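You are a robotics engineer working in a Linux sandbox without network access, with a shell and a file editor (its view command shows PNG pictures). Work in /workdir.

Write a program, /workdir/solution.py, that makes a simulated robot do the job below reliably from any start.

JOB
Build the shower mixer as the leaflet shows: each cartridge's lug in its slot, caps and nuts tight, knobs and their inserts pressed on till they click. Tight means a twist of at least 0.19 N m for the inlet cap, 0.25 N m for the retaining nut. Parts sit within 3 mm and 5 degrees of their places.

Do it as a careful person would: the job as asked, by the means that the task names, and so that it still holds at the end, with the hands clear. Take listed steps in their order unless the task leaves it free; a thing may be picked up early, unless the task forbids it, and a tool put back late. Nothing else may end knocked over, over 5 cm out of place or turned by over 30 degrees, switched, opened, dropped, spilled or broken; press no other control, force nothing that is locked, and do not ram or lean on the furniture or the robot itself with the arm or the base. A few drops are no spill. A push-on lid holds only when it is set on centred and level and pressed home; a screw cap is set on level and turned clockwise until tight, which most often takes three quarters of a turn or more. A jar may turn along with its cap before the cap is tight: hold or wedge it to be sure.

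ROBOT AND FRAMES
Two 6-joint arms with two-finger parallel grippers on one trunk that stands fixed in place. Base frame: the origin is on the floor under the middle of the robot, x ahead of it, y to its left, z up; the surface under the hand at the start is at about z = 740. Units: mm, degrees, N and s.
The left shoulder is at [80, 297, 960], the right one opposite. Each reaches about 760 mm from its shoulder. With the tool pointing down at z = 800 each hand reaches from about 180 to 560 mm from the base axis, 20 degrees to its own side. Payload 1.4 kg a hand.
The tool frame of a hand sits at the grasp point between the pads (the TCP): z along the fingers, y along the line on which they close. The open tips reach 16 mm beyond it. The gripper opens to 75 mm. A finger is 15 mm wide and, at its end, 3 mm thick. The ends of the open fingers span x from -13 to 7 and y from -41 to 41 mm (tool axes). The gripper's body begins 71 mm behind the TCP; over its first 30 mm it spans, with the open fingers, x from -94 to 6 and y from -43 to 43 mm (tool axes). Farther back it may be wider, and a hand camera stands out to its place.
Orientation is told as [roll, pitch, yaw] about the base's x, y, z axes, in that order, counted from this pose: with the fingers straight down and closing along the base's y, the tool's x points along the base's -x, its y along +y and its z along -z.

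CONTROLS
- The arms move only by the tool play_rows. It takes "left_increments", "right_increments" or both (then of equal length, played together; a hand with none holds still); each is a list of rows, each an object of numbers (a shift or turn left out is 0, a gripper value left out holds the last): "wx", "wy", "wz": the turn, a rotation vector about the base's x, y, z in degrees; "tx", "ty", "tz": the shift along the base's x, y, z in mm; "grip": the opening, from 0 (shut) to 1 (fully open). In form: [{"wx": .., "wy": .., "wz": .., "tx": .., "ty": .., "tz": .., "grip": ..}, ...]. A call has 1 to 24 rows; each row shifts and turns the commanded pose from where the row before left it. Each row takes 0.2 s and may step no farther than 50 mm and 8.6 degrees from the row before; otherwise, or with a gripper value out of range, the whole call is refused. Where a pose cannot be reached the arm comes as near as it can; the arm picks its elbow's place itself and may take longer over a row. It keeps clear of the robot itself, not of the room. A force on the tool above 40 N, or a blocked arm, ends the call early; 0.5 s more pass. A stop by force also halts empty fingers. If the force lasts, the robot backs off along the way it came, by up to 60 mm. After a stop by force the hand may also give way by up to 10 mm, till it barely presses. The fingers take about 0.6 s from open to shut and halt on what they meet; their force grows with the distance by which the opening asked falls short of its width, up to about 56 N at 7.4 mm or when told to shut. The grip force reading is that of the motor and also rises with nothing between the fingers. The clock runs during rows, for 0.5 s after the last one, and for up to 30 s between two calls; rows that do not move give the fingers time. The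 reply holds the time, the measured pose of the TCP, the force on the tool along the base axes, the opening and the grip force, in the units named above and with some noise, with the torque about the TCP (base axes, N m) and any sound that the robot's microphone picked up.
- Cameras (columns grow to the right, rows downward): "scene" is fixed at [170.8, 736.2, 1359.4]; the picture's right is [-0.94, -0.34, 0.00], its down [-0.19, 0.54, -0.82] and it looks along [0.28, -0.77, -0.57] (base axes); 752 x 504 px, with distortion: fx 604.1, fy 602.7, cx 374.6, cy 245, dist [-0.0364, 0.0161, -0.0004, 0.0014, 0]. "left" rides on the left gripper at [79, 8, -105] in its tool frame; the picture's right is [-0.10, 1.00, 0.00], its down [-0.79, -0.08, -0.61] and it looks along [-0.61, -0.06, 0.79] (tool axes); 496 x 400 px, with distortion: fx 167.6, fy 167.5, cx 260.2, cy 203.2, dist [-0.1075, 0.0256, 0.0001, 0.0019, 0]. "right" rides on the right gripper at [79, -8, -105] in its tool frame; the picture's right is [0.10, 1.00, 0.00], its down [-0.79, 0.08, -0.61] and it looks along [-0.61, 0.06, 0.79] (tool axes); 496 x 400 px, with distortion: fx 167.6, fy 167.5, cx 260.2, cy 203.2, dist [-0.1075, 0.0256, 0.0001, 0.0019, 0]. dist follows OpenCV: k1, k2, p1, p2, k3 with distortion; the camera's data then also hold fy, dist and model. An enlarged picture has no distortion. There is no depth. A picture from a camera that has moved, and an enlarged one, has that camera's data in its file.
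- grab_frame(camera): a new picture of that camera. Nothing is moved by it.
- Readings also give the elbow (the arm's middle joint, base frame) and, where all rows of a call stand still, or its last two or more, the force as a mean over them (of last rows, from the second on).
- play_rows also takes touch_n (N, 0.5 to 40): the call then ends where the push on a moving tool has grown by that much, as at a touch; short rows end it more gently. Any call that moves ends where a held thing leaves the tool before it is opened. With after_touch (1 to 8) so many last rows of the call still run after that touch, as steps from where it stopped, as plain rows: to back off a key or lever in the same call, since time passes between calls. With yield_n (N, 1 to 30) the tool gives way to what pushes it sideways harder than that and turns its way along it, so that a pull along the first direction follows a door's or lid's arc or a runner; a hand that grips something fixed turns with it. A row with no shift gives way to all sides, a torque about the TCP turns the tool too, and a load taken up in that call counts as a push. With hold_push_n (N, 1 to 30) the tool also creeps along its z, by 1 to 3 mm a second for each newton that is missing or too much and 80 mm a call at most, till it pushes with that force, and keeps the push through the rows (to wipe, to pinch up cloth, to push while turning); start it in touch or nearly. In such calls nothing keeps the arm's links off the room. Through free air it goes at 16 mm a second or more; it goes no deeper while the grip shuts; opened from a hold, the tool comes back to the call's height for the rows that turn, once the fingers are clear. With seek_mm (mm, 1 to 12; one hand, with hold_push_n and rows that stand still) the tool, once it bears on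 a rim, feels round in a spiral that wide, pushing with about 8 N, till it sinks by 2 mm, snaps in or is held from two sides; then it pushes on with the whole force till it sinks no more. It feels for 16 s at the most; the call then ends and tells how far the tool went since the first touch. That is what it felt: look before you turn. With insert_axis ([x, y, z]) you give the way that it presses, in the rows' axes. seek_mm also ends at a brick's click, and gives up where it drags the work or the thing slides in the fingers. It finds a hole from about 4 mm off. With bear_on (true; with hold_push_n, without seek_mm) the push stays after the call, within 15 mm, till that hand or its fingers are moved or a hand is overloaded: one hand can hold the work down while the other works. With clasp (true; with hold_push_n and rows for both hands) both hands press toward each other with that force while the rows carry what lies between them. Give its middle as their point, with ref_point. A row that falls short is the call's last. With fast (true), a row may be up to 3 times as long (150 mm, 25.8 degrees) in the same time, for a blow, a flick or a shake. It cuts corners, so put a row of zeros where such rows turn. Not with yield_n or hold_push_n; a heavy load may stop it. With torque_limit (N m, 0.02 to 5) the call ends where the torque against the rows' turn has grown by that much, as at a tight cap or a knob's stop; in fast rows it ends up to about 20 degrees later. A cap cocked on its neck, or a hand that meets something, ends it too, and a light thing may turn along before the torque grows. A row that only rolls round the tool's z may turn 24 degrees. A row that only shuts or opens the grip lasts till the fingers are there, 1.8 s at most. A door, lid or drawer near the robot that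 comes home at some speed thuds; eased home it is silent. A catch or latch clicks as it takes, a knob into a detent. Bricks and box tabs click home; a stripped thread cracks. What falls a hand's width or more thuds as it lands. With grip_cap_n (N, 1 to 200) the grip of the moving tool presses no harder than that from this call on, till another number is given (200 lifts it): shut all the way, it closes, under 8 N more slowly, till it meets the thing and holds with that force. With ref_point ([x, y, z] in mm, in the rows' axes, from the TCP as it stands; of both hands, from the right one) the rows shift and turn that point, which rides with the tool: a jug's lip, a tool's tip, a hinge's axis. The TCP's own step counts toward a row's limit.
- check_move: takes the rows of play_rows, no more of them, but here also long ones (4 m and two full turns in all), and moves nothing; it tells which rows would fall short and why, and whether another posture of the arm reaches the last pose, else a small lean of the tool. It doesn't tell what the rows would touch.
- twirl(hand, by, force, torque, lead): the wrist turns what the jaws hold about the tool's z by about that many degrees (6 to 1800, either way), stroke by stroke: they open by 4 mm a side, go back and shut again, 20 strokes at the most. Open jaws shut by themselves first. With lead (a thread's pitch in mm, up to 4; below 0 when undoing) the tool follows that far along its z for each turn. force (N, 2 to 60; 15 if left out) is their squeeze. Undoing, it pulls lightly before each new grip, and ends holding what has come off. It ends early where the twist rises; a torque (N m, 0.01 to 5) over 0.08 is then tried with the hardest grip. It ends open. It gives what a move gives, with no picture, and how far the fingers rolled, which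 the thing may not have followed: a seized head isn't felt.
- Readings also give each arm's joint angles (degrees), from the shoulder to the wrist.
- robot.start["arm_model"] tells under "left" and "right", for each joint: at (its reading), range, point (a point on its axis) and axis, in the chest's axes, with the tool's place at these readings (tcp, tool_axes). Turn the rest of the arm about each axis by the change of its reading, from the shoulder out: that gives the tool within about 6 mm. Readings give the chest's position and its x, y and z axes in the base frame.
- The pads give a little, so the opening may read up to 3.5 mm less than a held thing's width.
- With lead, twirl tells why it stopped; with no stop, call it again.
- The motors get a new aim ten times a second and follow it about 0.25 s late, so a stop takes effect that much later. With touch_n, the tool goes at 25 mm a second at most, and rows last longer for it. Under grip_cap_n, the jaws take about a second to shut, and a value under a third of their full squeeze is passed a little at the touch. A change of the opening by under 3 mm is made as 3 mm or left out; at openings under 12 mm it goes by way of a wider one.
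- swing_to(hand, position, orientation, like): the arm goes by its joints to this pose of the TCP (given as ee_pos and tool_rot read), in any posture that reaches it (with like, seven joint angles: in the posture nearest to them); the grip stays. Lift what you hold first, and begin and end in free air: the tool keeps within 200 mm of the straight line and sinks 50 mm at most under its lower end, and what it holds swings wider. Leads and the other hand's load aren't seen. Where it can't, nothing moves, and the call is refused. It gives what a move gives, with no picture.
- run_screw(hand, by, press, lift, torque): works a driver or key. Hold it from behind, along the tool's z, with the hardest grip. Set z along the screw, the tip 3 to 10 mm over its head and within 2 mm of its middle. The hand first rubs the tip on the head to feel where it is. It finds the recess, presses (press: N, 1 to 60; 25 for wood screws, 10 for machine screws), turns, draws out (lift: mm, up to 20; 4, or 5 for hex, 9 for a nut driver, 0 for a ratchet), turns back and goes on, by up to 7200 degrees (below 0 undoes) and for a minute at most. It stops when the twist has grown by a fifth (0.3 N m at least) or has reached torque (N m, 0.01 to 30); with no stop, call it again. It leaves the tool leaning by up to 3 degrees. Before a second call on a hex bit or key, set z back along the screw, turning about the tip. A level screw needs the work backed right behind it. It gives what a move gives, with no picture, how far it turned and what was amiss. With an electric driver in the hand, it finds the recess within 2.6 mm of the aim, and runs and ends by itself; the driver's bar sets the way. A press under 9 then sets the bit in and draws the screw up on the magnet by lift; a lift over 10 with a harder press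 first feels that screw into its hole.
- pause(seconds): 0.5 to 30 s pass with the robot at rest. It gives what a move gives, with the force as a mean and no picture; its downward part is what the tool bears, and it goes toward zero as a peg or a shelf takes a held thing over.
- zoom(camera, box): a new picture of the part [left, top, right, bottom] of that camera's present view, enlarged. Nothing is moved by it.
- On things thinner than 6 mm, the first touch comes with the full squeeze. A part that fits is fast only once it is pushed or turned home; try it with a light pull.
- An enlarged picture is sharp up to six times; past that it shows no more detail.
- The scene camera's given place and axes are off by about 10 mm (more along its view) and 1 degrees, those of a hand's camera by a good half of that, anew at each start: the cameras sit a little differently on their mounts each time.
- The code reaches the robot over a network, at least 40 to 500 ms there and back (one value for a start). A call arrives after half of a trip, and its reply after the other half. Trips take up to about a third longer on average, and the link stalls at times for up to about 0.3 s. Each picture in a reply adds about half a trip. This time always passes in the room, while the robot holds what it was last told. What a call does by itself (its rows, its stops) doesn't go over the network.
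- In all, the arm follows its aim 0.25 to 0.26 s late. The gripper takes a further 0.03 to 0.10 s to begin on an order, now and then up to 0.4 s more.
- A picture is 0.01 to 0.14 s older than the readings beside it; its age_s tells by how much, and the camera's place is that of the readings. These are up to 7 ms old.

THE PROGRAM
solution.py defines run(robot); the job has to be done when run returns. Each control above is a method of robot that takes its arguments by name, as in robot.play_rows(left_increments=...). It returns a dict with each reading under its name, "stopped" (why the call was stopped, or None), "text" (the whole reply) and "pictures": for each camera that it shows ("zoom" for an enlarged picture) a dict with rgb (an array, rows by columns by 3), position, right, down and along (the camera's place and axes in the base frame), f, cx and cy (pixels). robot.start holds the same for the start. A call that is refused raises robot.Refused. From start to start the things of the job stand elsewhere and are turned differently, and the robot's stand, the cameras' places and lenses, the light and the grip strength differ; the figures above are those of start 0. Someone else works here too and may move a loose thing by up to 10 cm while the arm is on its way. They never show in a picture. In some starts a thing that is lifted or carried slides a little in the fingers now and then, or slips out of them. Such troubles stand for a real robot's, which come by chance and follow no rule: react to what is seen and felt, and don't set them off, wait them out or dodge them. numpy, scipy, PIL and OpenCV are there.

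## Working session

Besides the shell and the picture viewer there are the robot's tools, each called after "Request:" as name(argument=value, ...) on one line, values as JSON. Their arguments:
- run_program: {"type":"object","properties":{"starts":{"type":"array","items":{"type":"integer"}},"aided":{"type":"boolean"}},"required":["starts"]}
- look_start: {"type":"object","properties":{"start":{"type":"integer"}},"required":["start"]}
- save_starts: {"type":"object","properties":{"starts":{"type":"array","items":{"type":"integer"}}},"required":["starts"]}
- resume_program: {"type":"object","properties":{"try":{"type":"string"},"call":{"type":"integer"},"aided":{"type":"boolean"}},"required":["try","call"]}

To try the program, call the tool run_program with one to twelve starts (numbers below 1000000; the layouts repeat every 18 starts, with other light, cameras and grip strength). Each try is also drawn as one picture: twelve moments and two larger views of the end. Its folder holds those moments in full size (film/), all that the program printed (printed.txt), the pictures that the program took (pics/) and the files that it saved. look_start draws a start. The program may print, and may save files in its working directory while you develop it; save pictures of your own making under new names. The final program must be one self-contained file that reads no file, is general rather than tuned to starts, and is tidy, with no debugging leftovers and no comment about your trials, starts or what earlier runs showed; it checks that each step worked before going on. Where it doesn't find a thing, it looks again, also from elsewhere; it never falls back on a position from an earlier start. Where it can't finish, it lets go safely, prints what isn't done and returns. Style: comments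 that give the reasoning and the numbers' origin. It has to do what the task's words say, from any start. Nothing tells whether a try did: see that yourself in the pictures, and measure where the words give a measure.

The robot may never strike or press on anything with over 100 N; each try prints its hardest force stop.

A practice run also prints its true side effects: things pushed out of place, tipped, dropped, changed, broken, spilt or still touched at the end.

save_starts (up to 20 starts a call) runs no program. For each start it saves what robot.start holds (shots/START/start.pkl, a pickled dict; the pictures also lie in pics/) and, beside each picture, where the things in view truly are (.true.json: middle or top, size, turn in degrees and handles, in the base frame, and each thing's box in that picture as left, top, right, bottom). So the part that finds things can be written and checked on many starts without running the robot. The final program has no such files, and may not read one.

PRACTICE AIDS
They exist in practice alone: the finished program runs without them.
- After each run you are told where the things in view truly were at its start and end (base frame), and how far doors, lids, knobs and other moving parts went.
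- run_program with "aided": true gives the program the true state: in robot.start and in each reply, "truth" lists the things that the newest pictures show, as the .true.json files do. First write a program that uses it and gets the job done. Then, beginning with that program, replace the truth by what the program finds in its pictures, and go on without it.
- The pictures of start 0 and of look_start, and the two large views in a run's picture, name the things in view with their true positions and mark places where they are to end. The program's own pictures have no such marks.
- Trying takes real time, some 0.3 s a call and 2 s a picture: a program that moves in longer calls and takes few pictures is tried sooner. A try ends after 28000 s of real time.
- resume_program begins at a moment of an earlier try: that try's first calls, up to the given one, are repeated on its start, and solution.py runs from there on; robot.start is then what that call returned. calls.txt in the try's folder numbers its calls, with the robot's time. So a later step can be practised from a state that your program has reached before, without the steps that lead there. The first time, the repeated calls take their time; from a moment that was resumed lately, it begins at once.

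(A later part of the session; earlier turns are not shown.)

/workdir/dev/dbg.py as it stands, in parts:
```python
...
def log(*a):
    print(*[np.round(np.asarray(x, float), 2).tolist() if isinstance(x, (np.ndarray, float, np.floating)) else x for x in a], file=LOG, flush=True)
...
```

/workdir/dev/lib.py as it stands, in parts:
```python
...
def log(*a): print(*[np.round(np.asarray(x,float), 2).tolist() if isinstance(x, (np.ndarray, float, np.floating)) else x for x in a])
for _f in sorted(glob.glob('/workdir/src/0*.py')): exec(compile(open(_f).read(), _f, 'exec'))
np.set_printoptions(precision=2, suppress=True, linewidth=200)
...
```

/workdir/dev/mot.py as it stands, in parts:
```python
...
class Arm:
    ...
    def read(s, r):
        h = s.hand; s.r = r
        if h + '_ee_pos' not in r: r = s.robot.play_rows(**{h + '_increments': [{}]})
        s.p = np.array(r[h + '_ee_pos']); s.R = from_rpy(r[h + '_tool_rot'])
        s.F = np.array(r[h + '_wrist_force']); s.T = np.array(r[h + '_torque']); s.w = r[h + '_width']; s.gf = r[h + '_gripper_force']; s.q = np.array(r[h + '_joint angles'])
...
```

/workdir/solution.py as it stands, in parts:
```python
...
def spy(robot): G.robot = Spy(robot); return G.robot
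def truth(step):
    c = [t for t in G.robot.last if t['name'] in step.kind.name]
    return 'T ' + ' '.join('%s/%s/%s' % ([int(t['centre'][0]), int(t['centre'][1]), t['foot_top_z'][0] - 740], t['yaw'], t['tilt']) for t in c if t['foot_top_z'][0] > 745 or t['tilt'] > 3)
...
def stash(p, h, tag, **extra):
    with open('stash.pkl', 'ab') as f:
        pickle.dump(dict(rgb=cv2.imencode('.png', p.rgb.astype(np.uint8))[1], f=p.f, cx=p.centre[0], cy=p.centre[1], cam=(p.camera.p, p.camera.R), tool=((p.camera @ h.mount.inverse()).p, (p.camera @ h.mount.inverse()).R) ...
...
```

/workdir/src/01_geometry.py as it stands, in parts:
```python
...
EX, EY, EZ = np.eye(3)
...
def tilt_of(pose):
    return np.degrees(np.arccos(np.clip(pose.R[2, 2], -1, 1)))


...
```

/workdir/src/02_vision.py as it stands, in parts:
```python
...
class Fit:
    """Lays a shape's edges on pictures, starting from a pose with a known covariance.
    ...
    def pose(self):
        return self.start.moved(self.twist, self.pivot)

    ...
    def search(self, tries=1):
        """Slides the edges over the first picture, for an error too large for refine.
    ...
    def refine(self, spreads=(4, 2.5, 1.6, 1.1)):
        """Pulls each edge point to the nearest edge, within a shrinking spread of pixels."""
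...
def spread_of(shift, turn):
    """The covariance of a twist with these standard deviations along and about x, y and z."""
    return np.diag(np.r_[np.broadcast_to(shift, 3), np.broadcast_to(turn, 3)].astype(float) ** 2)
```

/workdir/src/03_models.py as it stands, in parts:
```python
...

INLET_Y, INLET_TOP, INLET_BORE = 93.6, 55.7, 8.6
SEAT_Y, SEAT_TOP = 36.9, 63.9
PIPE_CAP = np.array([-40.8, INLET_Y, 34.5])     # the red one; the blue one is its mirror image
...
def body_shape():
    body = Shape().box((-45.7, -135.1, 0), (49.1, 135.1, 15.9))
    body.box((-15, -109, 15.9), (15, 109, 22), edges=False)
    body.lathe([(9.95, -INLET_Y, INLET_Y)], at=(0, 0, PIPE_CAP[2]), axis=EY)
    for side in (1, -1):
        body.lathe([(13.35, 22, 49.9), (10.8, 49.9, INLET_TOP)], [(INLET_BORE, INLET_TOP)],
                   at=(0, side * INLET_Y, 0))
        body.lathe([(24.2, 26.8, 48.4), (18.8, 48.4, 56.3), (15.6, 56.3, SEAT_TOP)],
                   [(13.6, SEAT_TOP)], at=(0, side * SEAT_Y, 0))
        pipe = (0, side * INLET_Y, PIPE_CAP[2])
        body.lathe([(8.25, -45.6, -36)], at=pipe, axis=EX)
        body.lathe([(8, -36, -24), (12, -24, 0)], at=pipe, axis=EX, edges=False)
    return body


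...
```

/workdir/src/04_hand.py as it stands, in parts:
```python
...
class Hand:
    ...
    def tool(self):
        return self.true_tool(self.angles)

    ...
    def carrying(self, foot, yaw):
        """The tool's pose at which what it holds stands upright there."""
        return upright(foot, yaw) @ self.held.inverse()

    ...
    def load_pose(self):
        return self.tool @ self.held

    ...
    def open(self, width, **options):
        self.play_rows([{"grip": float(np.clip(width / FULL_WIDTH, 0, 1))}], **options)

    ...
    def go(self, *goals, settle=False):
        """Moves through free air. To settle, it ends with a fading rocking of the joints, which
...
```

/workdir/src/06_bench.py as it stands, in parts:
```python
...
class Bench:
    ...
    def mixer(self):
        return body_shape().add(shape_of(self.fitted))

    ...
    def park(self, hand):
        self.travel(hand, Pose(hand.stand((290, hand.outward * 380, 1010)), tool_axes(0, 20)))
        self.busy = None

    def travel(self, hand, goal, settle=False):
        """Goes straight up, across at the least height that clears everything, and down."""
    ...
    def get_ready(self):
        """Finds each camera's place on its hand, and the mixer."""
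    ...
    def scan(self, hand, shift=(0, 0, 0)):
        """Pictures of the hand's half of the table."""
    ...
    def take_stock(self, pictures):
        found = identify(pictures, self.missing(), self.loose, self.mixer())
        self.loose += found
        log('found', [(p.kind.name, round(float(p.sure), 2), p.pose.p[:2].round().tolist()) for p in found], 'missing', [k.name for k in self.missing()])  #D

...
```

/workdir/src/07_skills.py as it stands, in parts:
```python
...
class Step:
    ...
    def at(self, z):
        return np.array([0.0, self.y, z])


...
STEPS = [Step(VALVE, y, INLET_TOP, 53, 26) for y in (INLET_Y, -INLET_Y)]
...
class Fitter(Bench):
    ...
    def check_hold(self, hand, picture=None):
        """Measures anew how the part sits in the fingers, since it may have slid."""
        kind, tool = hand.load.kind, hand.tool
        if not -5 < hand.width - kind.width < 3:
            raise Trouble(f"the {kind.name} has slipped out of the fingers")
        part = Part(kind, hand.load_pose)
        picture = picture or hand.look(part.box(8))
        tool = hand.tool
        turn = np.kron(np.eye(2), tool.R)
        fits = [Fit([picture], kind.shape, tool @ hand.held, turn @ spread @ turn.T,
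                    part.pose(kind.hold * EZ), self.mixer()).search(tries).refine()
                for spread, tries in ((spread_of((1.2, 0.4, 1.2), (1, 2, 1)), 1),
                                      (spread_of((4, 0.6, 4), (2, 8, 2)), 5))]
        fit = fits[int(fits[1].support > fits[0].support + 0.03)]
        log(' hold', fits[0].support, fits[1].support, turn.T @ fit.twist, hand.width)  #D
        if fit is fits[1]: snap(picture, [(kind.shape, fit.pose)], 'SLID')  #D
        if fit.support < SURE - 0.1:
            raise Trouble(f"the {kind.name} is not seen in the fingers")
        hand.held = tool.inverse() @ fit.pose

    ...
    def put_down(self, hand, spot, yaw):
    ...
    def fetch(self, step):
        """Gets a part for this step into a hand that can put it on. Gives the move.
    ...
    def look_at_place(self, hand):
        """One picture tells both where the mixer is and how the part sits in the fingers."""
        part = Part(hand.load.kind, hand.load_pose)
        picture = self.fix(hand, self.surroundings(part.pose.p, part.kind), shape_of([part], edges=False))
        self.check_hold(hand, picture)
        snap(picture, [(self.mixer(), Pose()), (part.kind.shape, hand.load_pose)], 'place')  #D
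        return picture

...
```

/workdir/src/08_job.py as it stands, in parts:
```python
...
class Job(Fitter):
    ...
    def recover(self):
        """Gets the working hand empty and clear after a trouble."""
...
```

Request:
run_program(starts=[0,1,2], aided=true)

```text
start 0: the program ran to its end; ended at 373 s after 205 calls; force stops 0; side effects: none; picture: runs/039_start0/film.png
truly, at the start (base frame, mm): check valve middle [393.0, 251.0, 748.0], turned -77.0 degrees; inlet filter middle [314.0, 142.0, 747.0], turned 10.0 degrees; check valve middle [501.0, -183.0, 748.0], turned 107.0 degrees; inlet filter middle [382.0, -52.0, 747.0], turned -11.0 degrees; thermostatic cartridge middle [360.0, 203.0, 780.0], turned -5.0 degrees; trim sleeve middle [585.0, 321.0, 761.0], turned -146.0 degrees; diverter cartridge middle [639.0, 24.0, 774.0], turned 0.0 degrees; trim sleeve middle [640.0, -227.0, 761.0], turned -32.0 degrees; temperature stop ring middle [632.0, 219.0, 745.0], turned 90.0 degrees; face plate middle [450.0, 52.0, 744.0], turned 90.0 degrees; inlet cap middle [353.0, -111.0, 750.0], turned -145.0 degrees; inlet cap middle [370.0, -6.0, 750.0], turned -165.0 degrees; retaining nut middle [566.0, 241.0, 746.0], turned -91.0 degrees; temperature knob middle [469.0, 274.0, 756.0], turned 125.0 degrees; knob insert middle [370.0, 306.0, 748.0], turned 172.0 degrees; retaining nut middle [344.0, -197.0, 746.0], turned 71.0 degrees
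truly, at the end (base frame, mm): check valve middle [570.0, 134.0, 774.0], turned -114.0 degrees; inlet filter middle [570.0, 134.0, 791.0], turned 32.0 degrees; check valve middle [570.0, -54.0, 774.0], turned 108.0 degrees; inlet filter middle [382.0, -52.0, 747.0], turned -11.0 degrees; thermostatic cartridge middle [360.0, 203.0, 780.0], turned -5.0 degrees; trim sleeve middle [585.0, 321.0, 761.0], turned -146.0 degrees; diverter cartridge middle [639.0, 24.0, 774.0], turned 0.0 degrees; trim sleeve middle [640.0, -227.0, 761.0], turned -32.0 degrees; temperature stop ring middle [632.0, 219.0, 745.0], turned 90.0 degrees; face plate middle [450.0, 52.0, 744.0], turned 90.0 degrees; inlet cap middle [353.0, -111.0, 750.0], turned -145.0 degrees; inlet cap middle [370.0, -6.0, 750.0], turned -165.0 degrees; retaining nut middle [566.0, 241.0, 746.0], turned -91.0 degrees; temperature knob middle [469.0, 274.0, 756.0], turned 125.0 degrees; knob insert middle [370.0, 306.0, 748.0], turned 172.0 degrees; retaining nut middle [344.0, -197.0, 746.0], turned 71.0 degrees

start 1: the program ran to its end; ended at 375 s after 210 calls; force stops 0; side effects: none; picture: runs/039_start1/film.png
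truly, at the start (base frame, mm): check valve middle [587.0, -49.0, 748.0], turned -37.0 degrees; inlet filter middle [295.0, 68.0, 747.0], turned -144.0 degrees; check valve middle [505.0, 279.0, 748.0], turned -19.0 degrees; inlet filter middle [358.0, 154.0, 747.0], turned 105.0 degrees; thermostatic cartridge middle [617.0, 290.0, 780.0], turned 101.0 degrees; trim sleeve middle [322.0, 253.0, 761.0], turned -141.0 degrees; diverter cartridge middle [349.0, -132.0, 774.0], turned 76.0 degrees; trim sleeve middle [418.0, -178.0, 761.0], turned -86.0 degrees; temperature stop ring middle [316.0, 4.0, 745.0], turned -165.0 degrees; face plate middle [417.0, 5.0, 744.0], turned -90.0 degrees; inlet cap middle [368.0, -267.0, 750.0], turned -32.0 degrees; inlet cap middle [326.0, -67.0, 750.0], turned 88.0 degrees; retaining nut middle [592.0, 228.0, 746.0], turned 86.0 degrees; temperature knob middle [446.0, 242.0, 756.0], turned 83.0 degrees; knob insert middle [357.0, 114.0, 748.0], turned 2.0 degrees; retaining nut middle [440.0, -240.0, 746.0], turned 85.0 degrees
truly, at the end (base frame, mm): inlet filter middle [322.0, 153.0, 747.0], turned -141.0 degrees; check valve middle [520.0, 84.0, 774.0], turned -43.0 degrees; inlet filter middle [481.0, 49.0, 766.0], turned 149.0 degrees; thermostatic cartridge middle [617.0, 290.0, 780.0], turned 101.0 degrees; trim sleeve middle [322.0, 253.0, 761.0], turned -141.0 degrees; diverter cartridge middle [349.0, -132.0, 774.0], turned 76.0 degrees; trim sleeve middle [418.0, -178.0, 761.0], turned -86.0 degrees; temperature stop ring middle [316.0, 4.0, 745.0], turned -165.0 degrees; face plate middle [417.0, 5.0, 744.0], turned -90.0 degrees; inlet cap middle [368.0, -267.0, 750.0], turned -32.0 degrees; inlet cap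 middle [326.0, -67.0, 750.0], turned 88.0 degrees; retaining nut middle [592.0, 228.0, 746.0], turned 86.0 degrees; temperature knob middle [446.0, 242.0, 756.0], turned 83.0 degrees; knob insert middle [357.0, 114.0, 748.0], turned 2.0 degrees; retaining nut middle [440.0, -240.0, 746.0], turned 85.0 degrees; flow knob middle [286.0, -205.0, 753.0], turned -19.0 degrees

start 2: the program ran to its end; ended at 526 s after 246 calls; force stops 0; side effects: none; picture: runs/039_start2/film.png
truly, at the start (base frame, mm): check valve middle [383.0, -52.0, 748.0], turned 134.0 degrees; inlet filter middle [517.0, -127.0, 747.0], turned 18.0 degrees; check valve middle [350.0, 176.0, 748.0], turned 57.0 degrees; inlet filter middle [520.0, -239.0, 747.0], turned -59.0 degrees; thermostatic cartridge middle [395.0, 220.0, 780.0], turned 21.0 degrees; trim sleeve middle [476.0, 272.0, 761.0], turned 0.0 degrees; diverter cartridge middle [637.0, -74.0, 774.0], turned 73.0 degrees; trim sleeve middle [604.0, -161.0, 761.0], turned -96.0 degrees; temperature stop ring middle [384.0, 340.0, 745.0], turned -174.0 degrees; face plate middle [453.0, 51.0, 744.0], turned -87.0 degrees; inlet cap middle [637.0, 87.0, 750.0], turned -122.0 degrees; inlet cap middle [369.0, -100.0, 750.0], turned 26.0 degrees; retaining nut middle [583.0, 232.0, 746.0], turned -156.0 degrees; temperature knob middle [336.0, 259.0, 756.0], turned -166.0 degrees; knob insert middle [394.0, 279.0, 748.0], turned 153.0 degrees; retaining nut middle [355.0, -208.0, 746.0], turned -148.0 degrees
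truly, at the end (base frame, mm): check valve middle [570.0, -54.0, 774.0], turned 166.0 degrees; inlet filter middle [570.0, 134.0, 788.0], turned 37.0 degrees; check valve middle [569.0, 134.0, 774.0], turned 60.0 degrees; inlet filter middle [520.0, -239.0, 747.0], turned -59.0 degrees; thermostatic cartridge middle [395.0, 220.0, 780.0], turned 21.0 degrees; trim sleeve middle [476.0, 272.0, 761.0], turned 0.0 degrees; diverter cartridge middle [637.0, -74.0, 774.0], turned 73.0 degrees; trim sleeve middle [604.0, -161.0, 761.0], turned -96.0 degrees; temperature stop ring middle [384.0, 340.0, 745.0], turned -174.0 degrees; face plate middle [453.0, 51.0, 744.0], turned -87.0 degrees; inlet cap middle [637.0, 87.0, 750.0], turned -122.0 degrees; inlet cap middle [369.0, -100.0, 750.0], turned 26.0 degrees; retaining nut middle [583.0, 232.0, 746.0], turned -156.0 degrees; temperature knob middle [336.0, 259.0, 756.0], turned -166.0 degrees; knob insert middle [394.0, 279.0, 748.0], turned 153.0 degrees; retaining nut middle [355.0, -208.0, 746.0], turned -148.0 degrees
```

```bash
cd /workdir; cat > dev/lg.sh <<'E'
#!/bin/bash
# lg.sh RUN [from-step] [to-step]: the log without routine lines
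awk -v a="${2:--1}" -v b="${3:-99}" 'BEGIN{s=-1} /^=== STEP/{s=$3} s>=a && s<=b' /workdir/runs/$1/log.txt | grep -v "^ fix\|^ hold\|settled\|^    \[s\|^camera\|^body\|^ down\|^ shut\|^  File\|^    [~^a-z]" | tr -d ',' | cut -c1-${W:-150}
E
chmod +x dev/lg.sh; dev/lg.sh 039_start0; dev/lg.sh 039_start1
```

```text
found [('face plate' 0.62 [-119.0 13.0]) ('trim sleeve' 0.7 [16.0 283.0]) ('thermostatic cartridge' 0.69 [-208.0 165.0]) ('trim sleeve' 0.67 [70.0 -27
=== STEP 0 check valve call 49 time 56.1 cpu 25.29
PICK check valve [-176.24 212.27 -0.0] left 30 -19.35 -24.93 1.01
 see check valve 0.72 [-0.95 0.6 -2.3 0.05 -0.73 -0.06]
 see check valve 0.67 [0.52 0.37 0.62 0.6 0.62 -0.03]
 hover [2.77 -1.11 4.34 0.08 -0.61 -0.3]
 hover [-0.54 0.64 3.06 -0.43 -0.39 0.21]
 SET check valve 1.2 0 [-2.04 1.32 54.15] caught 53 [-2.0 1.1 0.5] T [566 137 56.0]/-83.0/1
 hover [-0.33 -1.18 0.04 0.01 0.06 -0.0]
 SET check valve 2.7 0 [-1.18 0.51 54.22] caught 53 [-0.1 -0.1 2.4] T [566 135 56.0]/-83.0/1
 hover [-0.31 1.01 1.71 0.57 0.62 0.05]
 SET check valve -0.3 0 [1.85 -0.97 52.75] caught 53 [0.1 -0.1 0.9] T [569 135 54.0]/-83.0/0
 inspect 0.0 [-2.1 1.62 22.09] 3.69 T [570 134 26.0]/-114.0/0
 depth 0.58 [0.0 93.6 28.0]
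=== STEP 1 check valve call 83 time 138.2 cpu 30.05
PICK check valve [-69.71 -223.39 -0.0] right 30 22.57 31.68 0.72
 see check valve 0.71 [-0.74 -0.91 -0.19 0.06 -1.07 0.19]
 see check valve 0.67 [0.69 -0.67 0.67 -1.11 0.85 0.04]
 hover [2.36 2.0 0.64 0.48 -0.31 -0.0]
 hover [1.87 -0.79 1.33 -0.31 -0.51 0.1]
 hover [-0.8 -0.27 0.46 -0.3 0.21 -0.01]
 SET check valve 1.2 0 [0.64 0.69 53.63] caught 53 [1.0 -0.1 1.6] T [570 134 26.0]/-114.0/0 [567 -55 56.0]/116.0/1
 hover [-0.66 -3.36 -0.91 -0.05 0.25 -0.14]
 hover [0.7 0.25 -0.17 -0.04 -0.16 0.1]
 SET check valve 2.7 0 [-1.69 -1.3 53.51] caught 53 [-0.4 -0.2 2.0] T [570 134 26.0]/-114.0/0 [564 -58 56.0]/116.0/1
 hover [-0.54 1.67 2.11 0.29 0.43 0.07]
 hover [-0.48 -2.04 0.29 0.08 0.05 0.07]
 hover [-0.73 -0.37 -1.75 -0.09 0.09 0.05]
 SET check valve -0.3 0 [1.42 0.67 53.66] caught 53 [-0.6 -0.2 2.0] T [570 134 26.0]/-114.0/0 [568 -56 56.0]/115.0/1
 hover [-1.87 -0.52 -0.37 0.12 0.35 0.15]
 hover [0.44 -1.47 -1.32 -0.68 0.09 0.01]
 hover [-0.51 -0.83 -0.33 0.35 0.25 -0.07]
 SET check valve 1.5 1.4 [-1.1 1.36 53.7] caught 53 [1.2 -0.9 0.6] T [570 134 26.0]/-114.0/0 [566 -56 56.0]/115.0/1
 hover [-0.4 1.44 0.35 -0.04 -0.18 0.16]
 hover [0.53 0.48 -0.34 0.36 0.1 0.03]
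 SET check valve 1.5 -1.4 [0.36 -0.97 53.68] caught 53 [-0.6 -0.7 2.2] T [570 134 26.0]/-114.0/0 [567 -58 56.0]/115.0/1
 hover [-1.03 -0.37 -1.8 -0.16 -0.31 0.03]
 SET check valve 4.2 0 [-3.18 -1.84 53.62] caught 53 [-1.7 -0.8 1.0] T [570 134 26.0]/-114.0/0 [563 -58 56.0]/115.0/1
 hover [-0.9 0.36 0.38 -0.01 0.47 0.08]
 SET check valve -1.8 0 [2.83 1.56 52.21] caught 53 [-0.2 0.0 2.2] T [570 134 26.0]/-114.0/0 [569 -55 54.0]/115.0/1
 inspect 0.0 [-2.91 -1.27 22.56] 9.02 T [570 134 26.0]/-114.0/0 [570 -54 26.0]/108.0/0
 depth 0.62 [0.0 -93.6 34.0]
=== STEP 2 inlet filter call 147 time 253.8 cpu 40.95
PICK inlet filter [-255.97 103.73 -0.0] left 30 -42.33 -24.93 0.82
 see inlet filter 0.61 [-1.48 -5.36 -0.38 -0.11 -0.51 -0.05]
 see inlet filter 0.58 [0.78 -0.61 -0.69 0.39 -0.05 0.0]
 hover [0.35 -2.24 5.26 -0.19 -0.56 0.06]
 hover [-2.3 2.22 3.24 0.19 -0.41 0.18]
 hover [1.5 -0.63 1.86 0.19 0.22 -0.07]
 SET inlet filter 1.2 0 [0.62 0.7 53.09] caught 53 [-0.2 0.9 1.4] T [565 137 56.0]/27.0/2
 hover [-1.85 -0.16 -1.17 0.52 0.14 0.01]
 hover [0.94 0.45 0.28 0.13 -0.05 0.12]
 SET inlet filter 2.7 0 [-0.21 0.52 52.92] caught 53 [0.3 -0.4 1.0] T [565 138 56.0]/28.0/2
 inspect 0.67 [-3.13 2.05 15.8] 9.29 T [570 134 45.0]/32.0/3
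 inspect 0.72 [-1.99 0.93 10.35] 11.07 T [570 134 43.0]/32.0/11
 inspect 0.72 [-0.42 0.36 7.25] 11.8 T [570 134 43.0]/32.0/10
 inspect 0.71 [-3.8 1.67 13.61] 8.89 T [570 134 42.0]/32.0/10
END Traceback (most recent call last):
          ~~~~~~~~~~~~~~~~^^
                     ^^^^^^^^^^^^^^^^^^^^^^^^^^^^^^
RuntimeError: dev stop

found [('face plate' 0.64 [-103.0 13.0]) ('diverter cartridge' 0.7 [-172.0 -121.0]) ('thermostatic cartridge' 0.69 [98.0 303.0]) ('retaining nut' 0.76
=== STEP 0 check valve call 50 time 61.3 cpu 23.12
PICK check valve [-13.73 290.75 -0.0] left 30 0.67 -24.43 0.59
 see check valve 0.68 [-0.49 -0.43 -0.12 -0.16 0.43 0.07]
 see check valve 0.66 [-0.48 1.26 1.15 0.57 0.76 0.02]
 hover [-3.05 -1.45 -2.16 0.43 0.67 -0.32]
 hover [0.14 0.77 -3.02 0.4 -0.01 0.01]
 SET check valve 1.2 0 [2.1 -1.17 52.04] caught 53 [0.6 -0.9 0.9] T [519 84 53.0]/-44.0/1
 inspect 0.0 [-2.12 1.52 20.98] 3.99 T [520 84 26.0]/-43.0/0
 depth 0.49 [0.0 93.6 27.0]
=== STEP 1 check valve call 76 time 126.6 cpu 27.12
PICK check valve [68.32 -39.36 -0.0] right 30 3.57 21.16 1.79
 see around 0.64 694 [-1.76 1.31 1.41 -0.15 -0.6 -0.36]
 see around 0.63 627 [0.22 -1.54 1.36 -0.01 -0.7 -0.1]
 hover [-1.4 0.36 -2.41 -0.37 0.06 0.22]
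 hover [-1.24 -2.75 -1.13 -1.51 0.57 -0.08]
 hover [-0.72 -2.77 1.26 1.64 -3.29 -0.23]
 SET check valve 1.2 0 [1.69 1.32 52.7] caught 53 [-0.9 0.0 0.2] T [520 -104 53.0]/-19.0/2 [520 84 26.0]/-43.0/0
 inspect 0.0 [-2.61 -0.4 26.54] 16.22 T [520 -104 26.0]/-17.0/0 [520 84 26.0]/-43.0/0
 depth 0.64 [0.0 -93.6 33.0]
=== STEP 2 inlet filter call 105 time 183.3 cpu 31.94
PICK inlet filter [-162.34 162.92 0.0] right 30 53.28 37.36 1.36
 see inlet filter 0.57 [2.51 9.89 2.92 0.93 -0.24 3.1]
 see inlet filter 0.51 [2.23 0.92 0.12 -0.21 -0.41 -0.04]
 hover [-0.44 -2.99 -4.91 -0.62 0.58 -0.11]
 hover [1.21 1.14 0.26 1.59 -1.5 0.16]
 hover [2.03 -1.48 2.48 5.13 -3.71 0.05]
 SET inlet filter 1.2 0 [-3.15 -3.58 54.08] caught 53 [-0.2 -0.9 1.8] T [509 72 56.0]/89.0/5
 hover [-16.49 -13.38 -9.25 0.09 -0.91 -0.09]
   TEXT 130 right hand out of reach approached as far as the arm can: row 11 (row 11: the arm can't take that pose from this posture; short by 15.0 mm
 hover [-18.68 -14.66 -8.16 0.09 -1.54 0.31]
 hover [-28.05 -14.89 -12.26 -0.49 1.82 1.05]
 SET inlet filter 2.7 0 [-21.56 -13.12 34.88] caught 53 [-0.2 0.6 -0.1] T [493 68 37.0]/90.0/8
 inspect 0.0 [-0.97 2.23 10.44] 16.92 T [481 49 15.0]/149.0/90
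 inspect 0.0 [-3.48 -0.57 11.28] 14.53 T [481 49 15.0]/149.0/90
PICK inlet filter [-225.18 75.21 0.0] right 35 53.02 37.36 0.98
 see inlet filter 0.02 [-0.53 -6.19 3.07 0.36 -0.38 -0.05]
MOVED
found [] missing ['inlet filter' 'inlet filter' 'trim sleeve']
found [('inlet filter' 0.69 [-199.0 162.0]) ('inlet filter' 0.41 [137.0 223.0])] missing ['trim sleeve']
TROUBLE no hand can get at the inlet filter T [481 49 15.0]/149.0/90
 inspect 0.0 [-3.0 2.87 11.75] 10.29 T [481 49 15.0]/149.0/90
 inspect 0.0 [-1.95 0.14 8.68] 13.03 T [481 49 15.0]/149.0/90
TROUBLE no hand can get at the inlet filter T [481 49 15.0]/149.0/90
 inspect 0.0 [-4.88 1.89 14.75] 12.59 T [481 49 15.0]/149.0/90
 inspect 0.0 [-3.35 -0.35 11.11] 14.13 T [481 49 15.0]/149.0/90
TROUBLE no hand can get at the inlet filter T [481 49 15.0]/149.0/90
 inspect 0.0 [-3.11 2.83 12.5] 11.78 T [481 49 15.0]/149.0/90
 inspect 0.0 [-3.81 0.24 11.77] 13.61 T [481 49 15.0]/149.0/90
END Traceback (most recent call last):
          ~~~~~~~~~~~~~~~~^^
                     ^^^^^^^^^^^^^^^^^^^^^^^^^^^^^^
RuntimeError: dev stop
```

```bash
cd /workdir; ls runs/039_start0/film runs/039_start0/pics | head -30 | tr '\n' ' '; ls runs/039_start0/pics | sed 's/[0-9]*_//' | sort | uniq -c; grep -n "hold\|settled\|hover\|SET\|fix\|\[s" runs/039_start0/log.txt | sed -n '9,44p' | cut -c1-120
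```

```text
runs/039_start0/film: 00_0s.png 01_20s.png 02_45s.png 03_77s.png 04_95s.png 05_124s.png 06_149s.png 07_187s.png 08_220s.png 09_261s.png 10_326s.png 11_373s.png  runs/039_start0/pics: 000_left.json 000_left.png 000_right.json 000_right.png 000_scene.json 000_scene.png 006_zoom.json 006_zoom.png 008_zoom.json 008_zoom.png 010_zoom.json 010_zoom.png 011_zoom.json 011_zoom.png 012_zoom.json       1 left.json
      1 left.png
      1 right.json
      1 right.png
      1 scene.json
      1 scene.png
     76 zoom.json
     76 zoom.png
18:    [s2]
21: hold 0.62 0.62 [-0.18, -0.32, 1.25, -0.49, 0.77, 0.28] 14.7
22:   settled [-1.02, 0.27, -6.05] False
23: fix left 0.67 1228 [-1.25, 0.32, 1.78, -0.27, -0.46, -0.03]
24: hold 0.74 0.74 [-0.37, -0.09, 0.58, 0.04, -1.13, -0.02] 14.7
25:    [s3]
26:   settled [2.52, -0.52, 4.28] True
27: fix left 0.67 1265 [0.06, 0.61, -0.48, -0.08, -0.19, 0.07]
28: hold 0.74 0.74 [-0.19, -0.04, 0.31, -0.15, -0.2, 0.08] 14.7
29:    [s4]
30: hover [2.77, -1.11, 4.34, 0.08, -0.61, -0.3]
31:   settled [-0.07, -0.15, 2.84] True
32: fix left 0.68 1190 [-0.15, -0.82, 0.2, -0.15, -0.18, -0.1]
33: hold 0.73 0.73 [0.2, 0.0, -0.48, 0.32, -0.5, -0.18] 14.7
34:    [s5]
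35: hover [-0.54, 0.64, 3.06, -0.43, -0.39, 0.21]
36: SET check valve 1.2 0 [-2.04, 1.32, 54.15] caught 53 [-2.0, 1.1, 0.5] T [566, 137, 56.0]/-83.0/1
37:   settled [-0.15, -0.45, 0.17] True
38: fix left 0.67 1187 [0.18, 0.97, -0.15, 0.01, -0.15, 0.09]
39: hold 0.75 0.75 [-0.1, 0.02, 0.15, -0.07, -0.02, 0.04] 14.7
40:    [s6]
41: hover [-0.33, -1.18, 0.04, 0.01, 0.06, -0.0]
42: SET check valve 2.7 0 [-1.18, 0.51, 54.22] caught 53 [-0.1, -0.1, 2.4] T [566, 135, 56.0]/-83.0/1
43:   settled [-0.28, 0.51, 1.86] True
44: fix left 0.67 1186 [-0.27, -0.59, 0.02, -0.1, -0.08, -0.06]
45: hold 0.75 0.75 [-0.09, -0.06, 0.33, -0.01, 0.83, 0.0] 14.7
46:    [s7]
47: hover [-0.31, 1.01, 1.71, 0.57, 0.62, 0.05]
48: SET check valve -0.3 0 [1.85, -0.97, 52.75] caught 53 [0.1, -0.1, 0.9] T [569, 135, 54.0]/-83.0/0
49: fix left 0.68 1139 [0.4, 0.12, 0.4, -0.18, 0.78, -0.05]
51:    [s8]
55: fix right 0.66 1337 [0.31, 0.09, -2.95, -0.44, -0.59, 0.06]
57:    [s9]
58:   settled [0.47, 0.59, -1.1] False
60:    [s10]
63: hold 0.66 0.66 [-2.4, 0.33, 1.55, 0.24, 0.25, -0.13] 15.0
```

View /workdir/runs/039_start0/film.png

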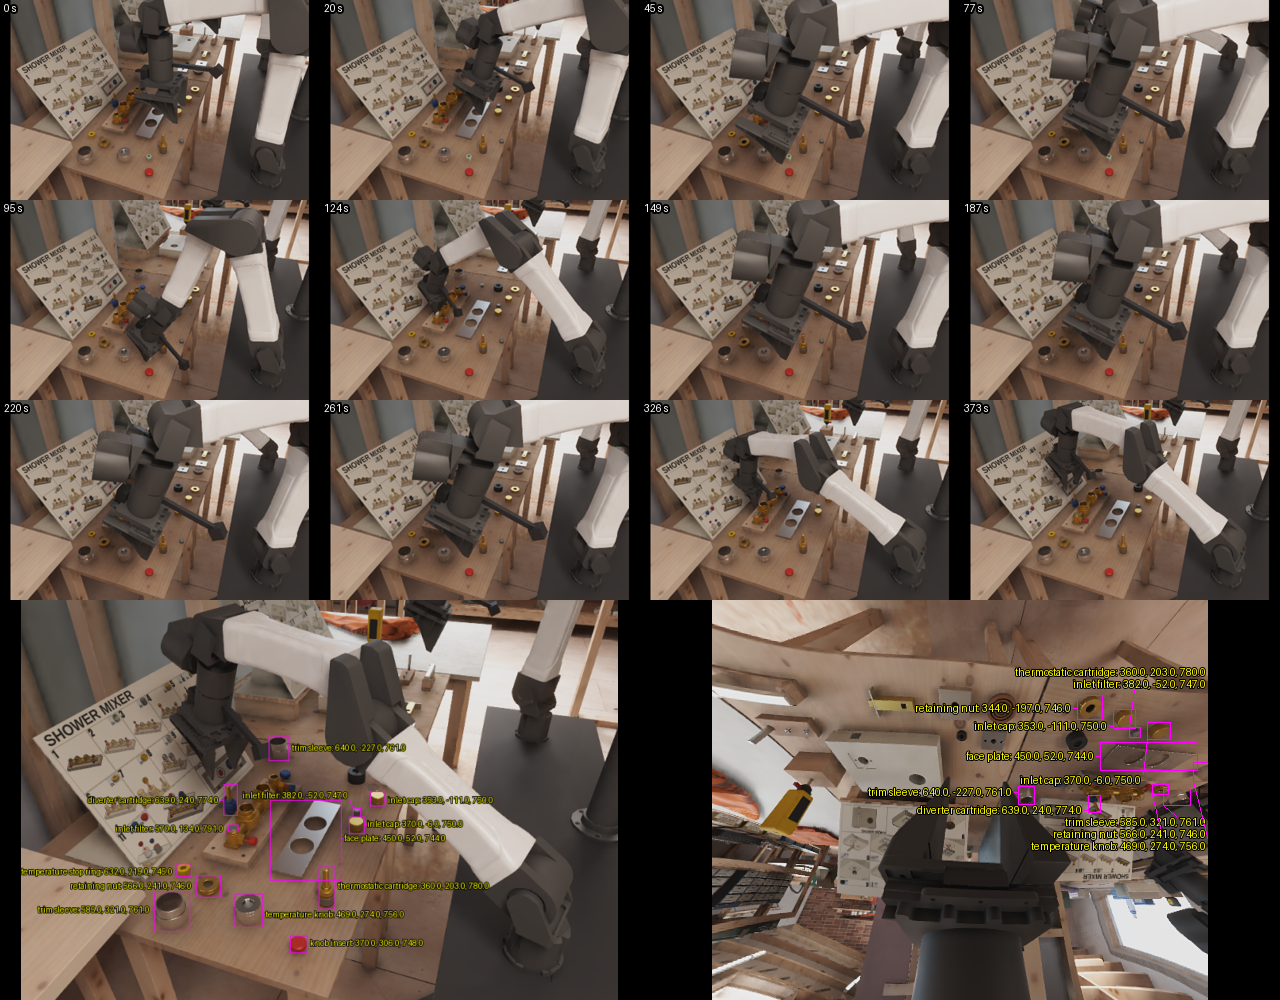

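```bash
cd /workdir; cat >> dev/lib.py <<'E'
E
cat > dev/edit.py <<'E'
def sub(p, a, b):
    p = '/workdir/src/' + p if '/' not in p else p
    s = open(p).read(); assert s.count(a) == 1, (p, s.count(a), a); open(p, 'w').write(s.replace(a, b))
def between(p, a, b, new):
    p = '/workdir/src/' + p if '/' not in p else p
    s = open(p).read(); assert s.count(a) == 1, (p, s.count(a), a); i = s.index(a); j = s.index(b, i + 1) if b else len(s); open(p, 'w').write(s[:i] + new + s[j:])
G, V, M, H, S, B, K, J = '01_geometry.py', '02_vision.py', '03_models.py', '04_hand.py', '05_survey.py', '06_bench.py', '07_skills.py', '08_job.py'
E
python3 - <<'E'
exec(open('/workdir/dev/edit.py').read())
sub(M,"INLET_Y, INLET_TOP, INLET_BORE = 93.6, 55.7, 8.6\nSEAT_Y, SEAT_TOP = 36.9, 63.9","INLET_Y, INLET_TOP, INLET_BORE = 94.0, 55.8, 8.6\nSEAT_Y, SEAT_TOP = 37.0, 64.0")
sub(M,"(-45.7, -135.1, 0), (49.1, 135.1, 15.9)","(-45.9, -135.8, 0), (49.3, 135.8, 15.8)")
sub(M,"(13.35, 22, 49.9), (10.8, 49.9, INLET_TOP)","(13.4, 22, 50), (10.8, 50, INLET_TOP)")
sub(M,"(24.2, 26.8, 48.4), (18.8, 48.4, 56.3), (15.6, 56.3, SEAT_TOP)","(24.3, 26.7, 48.5), (18.85, 48.5, 56.4), (15.6, 56.4, SEAT_TOP)")
sub(M,"[(13.6, SEAT_TOP)]","[(13.7, SEAT_TOP)]")
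sub(M,"(8.25, -45.6, -36)","(8.3, -45.9, -36.2)")
sub(M,"(8, -36, -24)","(8, -36.2, -24)")
sub(M,"(-15, -109, 15.9)","(-15, -109, 15.8)")
between(K,"        turn = np.kron(np.eye(2), tool.R)","        log(' hold'",'''        turn = np.kron(np.eye(2), tool.R)
        fits = [Fit([picture], kind.shape, tool @ hand.held, turn @ spread @ turn.T,
                    part.pose(kind.hold * EZ), self.mixer()).search(tries).refine()
                for spread, tries in ((spread_of((1, 0.5, 1), 0.05), 1),
                                      (spread_of((4, 0.6, 4), (2, 8, 2)), 5))]
        fit = fits[int(fits[1].support > fits[0].support + 0.04)]
''')
E
cat > dev/exp_hold.py <<'E'
def run(robot):
    robot = spy(robot)
    try: cal(robot)
    except Exception:
        import traceback; log(traceback.format_exc())
def cal(robot):
    job = Job(robot); pictures = []
    for hand in job.get_ready(): pictures += job.scan(hand)
    job.take_stock(pictures)
    for k in (0, 2, 3, 4, 6, 7, 8, 10, 11, 14, 15, 16, 17, 13):
        step = STEPS[k]; log('=== STEP', k, step.kind.name)
        try:
            move = job.fetch(step); hand = move.hand; home = move.part.pose.p.copy(); grasped = hand.held
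            for dz, dy in ((22, 0), (9, 0.3), (12, -0.4)):
                job.travel(hand, hand.carrying(step.at(step.rim + dz) + (dy, dy, 0), move.last), settle=True) if dz == 22 else hand.go(hand.carrying(step.at(step.rim + dz) + (dy, dy, 0), move.last), settle=True)
                pic = job.look_at_place(hand)
                stash(pic, hand, 'hold', step=k, pose=(hand.load_pose.p, hand.load_pose.R), grasped=(grasped.p, grasped.R))
                log(' at', hand.load_pose.p, tilt_of(hand.load_pose), truth(step))
            job.put_down(hand, home, move.first)
        except Trouble as t:
            log('TROUBLE', t); Job.recover(job)
    job.park(job.busy)
E
dev/build.sh; cat dev/exp_hold.py >> solution.py
```

```text
built
```

Request:
run_program(starts=[0,1,2], aided=true)

```text
start 0: the program ran to its end; ended at 731 s after 400 calls; force stops 0; side effects: none; picture: runs/040_start0/film.png
truly, at the start (base frame, mm): check valve middle [393.0, 251.0, 748.0], turned -77.0 degrees; inlet filter middle [314.0, 142.0, 747.0], turned 10.0 degrees; check valve middle [501.0, -183.0, 748.0], turned 107.0 degrees; inlet filter middle [382.0, -52.0, 747.0], turned -11.0 degrees; thermostatic cartridge middle [360.0, 203.0, 780.0], turned -5.0 degrees; trim sleeve middle [585.0, 321.0, 761.0], turned -146.0 degrees; diverter cartridge middle [639.0, 24.0, 774.0], turned 0.0 degrees; trim sleeve middle [640.0, -227.0, 761.0], turned -32.0 degrees; temperature stop ring middle [632.0, 219.0, 745.0], turned 90.0 degrees; face plate middle [450.0, 52.0, 744.0], turned 90.0 degrees; inlet cap middle [353.0, -111.0, 750.0], turned -145.0 degrees; inlet cap middle [370.0, -6.0, 750.0], turned -165.0 degrees; retaining nut middle [566.0,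 241.0, 746.0], turned -91.0 degrees; temperature knob middle [469.0, 274.0, 756.0], turned 125.0 degrees; knob insert middle [370.0, 306.0, 748.0], turned 172.0 degrees; retaining nut middle [344.0, -197.0, 746.0], turned 71.0 degrees
truly, at the end (base frame, mm): check valve middle [390.0, 251.0, 748.0], turned -77.0 degrees; inlet filter middle [310.0, 146.0, 747.0], turned 10.0 degrees; check valve middle [501.0, -183.0, 748.0], turned 107.0 degrees; inlet filter middle [377.0, -57.0, 747.0], turned -11.0 degrees; thermostatic cartridge middle [358.0, 201.0, 780.0], turned -5.0 degrees; trim sleeve middle [586.0, 320.0, 761.0], turned -146.0 degrees; diverter cartridge middle [638.0, 22.0, 774.0], turned 0.0 degrees; trim sleeve middle [640.0, -227.0, 761.0], turned -32.0 degrees; temperature stop ring middle [629.0, 219.0, 745.0], turned 90.0 degrees; face plate middle [451.0, 53.0, 744.0], turned 90.0 degrees; inlet cap middle [353.0, -111.0, 750.0], turned -145.0 degrees; inlet cap middle [369.0, -1.0, 750.0], turned -164.0 degrees; retaining nut middle [565.0, 240.0, 746.0], turned -91.0 degrees; temperature knob middle [444.0, 279.0, 756.0], turned 100.0 degrees; knob insert middle [369.0, 306.0, 748.0], turned 172.0 degrees; retaining nut middle [344.0, -197.0, 746.0], turned 71.0 degrees

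start 1: the program ran to its end; ended at 1230 s after 756 calls; force stops 0; side effects: none; picture: runs/040_start1/film.png
truly, at the start (base frame, mm): check valve middle [587.0, -49.0, 748.0], turned -37.0 degrees; inlet filter middle [295.0, 68.0, 747.0], turned -144.0 degrees; check valve middle [505.0, 279.0, 748.0], turned -19.0 degrees; inlet filter middle [358.0, 154.0, 747.0], turned 105.0 degrees; thermostatic cartridge middle [617.0, 290.0, 780.0], turned 101.0 degrees; trim sleeve middle [322.0, 253.0, 761.0], turned -141.0 degrees; diverter cartridge middle [349.0, -132.0, 774.0], turned 76.0 degrees; trim sleeve middle [418.0, -178.0, 761.0], turned -86.0 degrees; temperature stop ring middle [316.0, 4.0, 745.0], turned -165.0 degrees; face plate middle [417.0, 5.0, 744.0], turned -90.0 degrees; inlet cap middle [368.0, -267.0, 750.0], turned -32.0 degrees; inlet cap middle [326.0, -67.0, 750.0], turned 88.0 degrees; retaining nut middle [592.0, 228.0, 746.0], turned 86.0 degrees; temperature knob middle [446.0, 242.0, 756.0], turned 83.0 degrees; knob insert middle [357.0, 114.0, 748.0], turned 2.0 degrees; retaining nut middle [440.0, -240.0, 746.0], turned 85.0 degrees
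truly, at the end (base frame, mm): check valve middle [587.0, -49.0, 748.0], turned -37.0 degrees; inlet filter middle [292.0, 63.0, 747.0], turned -143.0 degrees; check valve middle [507.0, 281.0, 748.0], turned -19.0 degrees; inlet filter middle [353.0, 150.0, 747.0], turned 98.0 degrees; thermostatic cartridge middle [619.0, 287.0, 780.0], turned 101.0 degrees; trim sleeve middle [322.0, 253.0, 761.0], turned -141.0 degrees; diverter cartridge middle [349.0, -132.0, 774.0], turned 76.0 degrees; trim sleeve middle [417.0, -176.0, 761.0], turned -85.0 degrees; temperature stop ring middle [314.0, 1.0, 745.0], turned -164.0 degrees; face plate middle [417.0, 5.0, 744.0], turned -90.0 degrees; inlet cap middle [368.0, -267.0, 750.0], turned -32.0 degrees; inlet cap middle [327.0, -65.0, 750.0], turned 88.0 degrees; retaining nut middle [594.0, 228.0, 746.0], turned 86.0 degrees; temperature knob middle [446.0, 243.0, 756.0], turned 83.0 degrees; knob insert middle [356.0, 113.0, 748.0], turned 2.0 degrees; retaining nut middle [440.0, -240.0, 746.0], turned 85.0 degrees

start 2: the program ran to its end; ended at 914 s after 411 calls; force stops 0; side effects: none; picture: runs/040_start2/film.png
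truly, at the start (base frame, mm): check valve middle [383.0, -52.0, 748.0], turned 134.0 degrees; inlet filter middle [517.0, -127.0, 747.0], turned 18.0 degrees; check valve middle [350.0, 176.0, 748.0], turned 57.0 degrees; inlet filter middle [520.0, -239.0, 747.0], turned -59.0 degrees; thermostatic cartridge middle [395.0, 220.0, 780.0], turned 21.0 degrees; trim sleeve middle [476.0, 272.0, 761.0], turned 0.0 degrees; diverter cartridge middle [637.0, -74.0, 774.0], turned 73.0 degrees; trim sleeve middle [604.0, -161.0, 761.0], turned -96.0 degrees; temperature stop ring middle [384.0, 340.0, 745.0], turned -174.0 degrees; face plate middle [453.0, 51.0, 744.0], turned -87.0 degrees; inlet cap middle [637.0, 87.0, 750.0], turned -122.0 degrees; inlet cap middle [369.0, -100.0, 750.0], turned 26.0 degrees; retaining nut middle [583.0, 232.0, 746.0], turned -156.0 degrees; temperature knob middle [336.0, 259.0, 756.0], turned -166.0 degrees; knob insert middle [394.0, 279.0, 748.0], turned 153.0 degrees; retaining nut middle [355.0, -208.0, 746.0], turned -148.0 degrees
truly, at the end (base frame, mm): check valve middle [383.0, -52.0, 748.0], turned 134.0 degrees; inlet filter middle [513.0, -126.0, 747.0], turned 18.0 degrees; check valve middle [350.0, 174.0, 748.0], turned 57.0 degrees; inlet filter middle [512.0, -238.0, 747.0], turned -59.0 degrees; thermostatic cartridge middle [392.0, 219.0, 780.0], turned 21.0 degrees; trim sleeve middle [477.0, 272.0, 761.0], turned 0.0 degrees; diverter cartridge middle [636.0, -75.0, 774.0], turned 72.0 degrees; trim sleeve middle [604.0, -161.0, 761.0], turned -96.0 degrees; temperature stop ring middle [382.0, 340.0, 745.0], turned -174.0 degrees; face plate middle [453.0, 53.0, 744.0], turned -88.0 degrees; inlet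 cap middle [646.0, 82.0, 750.0], turned -123.0 degrees; inlet cap middle [369.0, -100.0, 750.0], turned 26.0 degrees; retaining nut middle [582.0, 231.0, 746.0], turned -153.0 degrees; temperature knob middle [334.0, 256.0, 756.0], turned -165.0 degrees; knob insert middle [393.0, 279.0, 748.0], turned 154.0 degrees; retaining nut middle [355.0, -208.0, 746.0], turned -148.0 degrees
```

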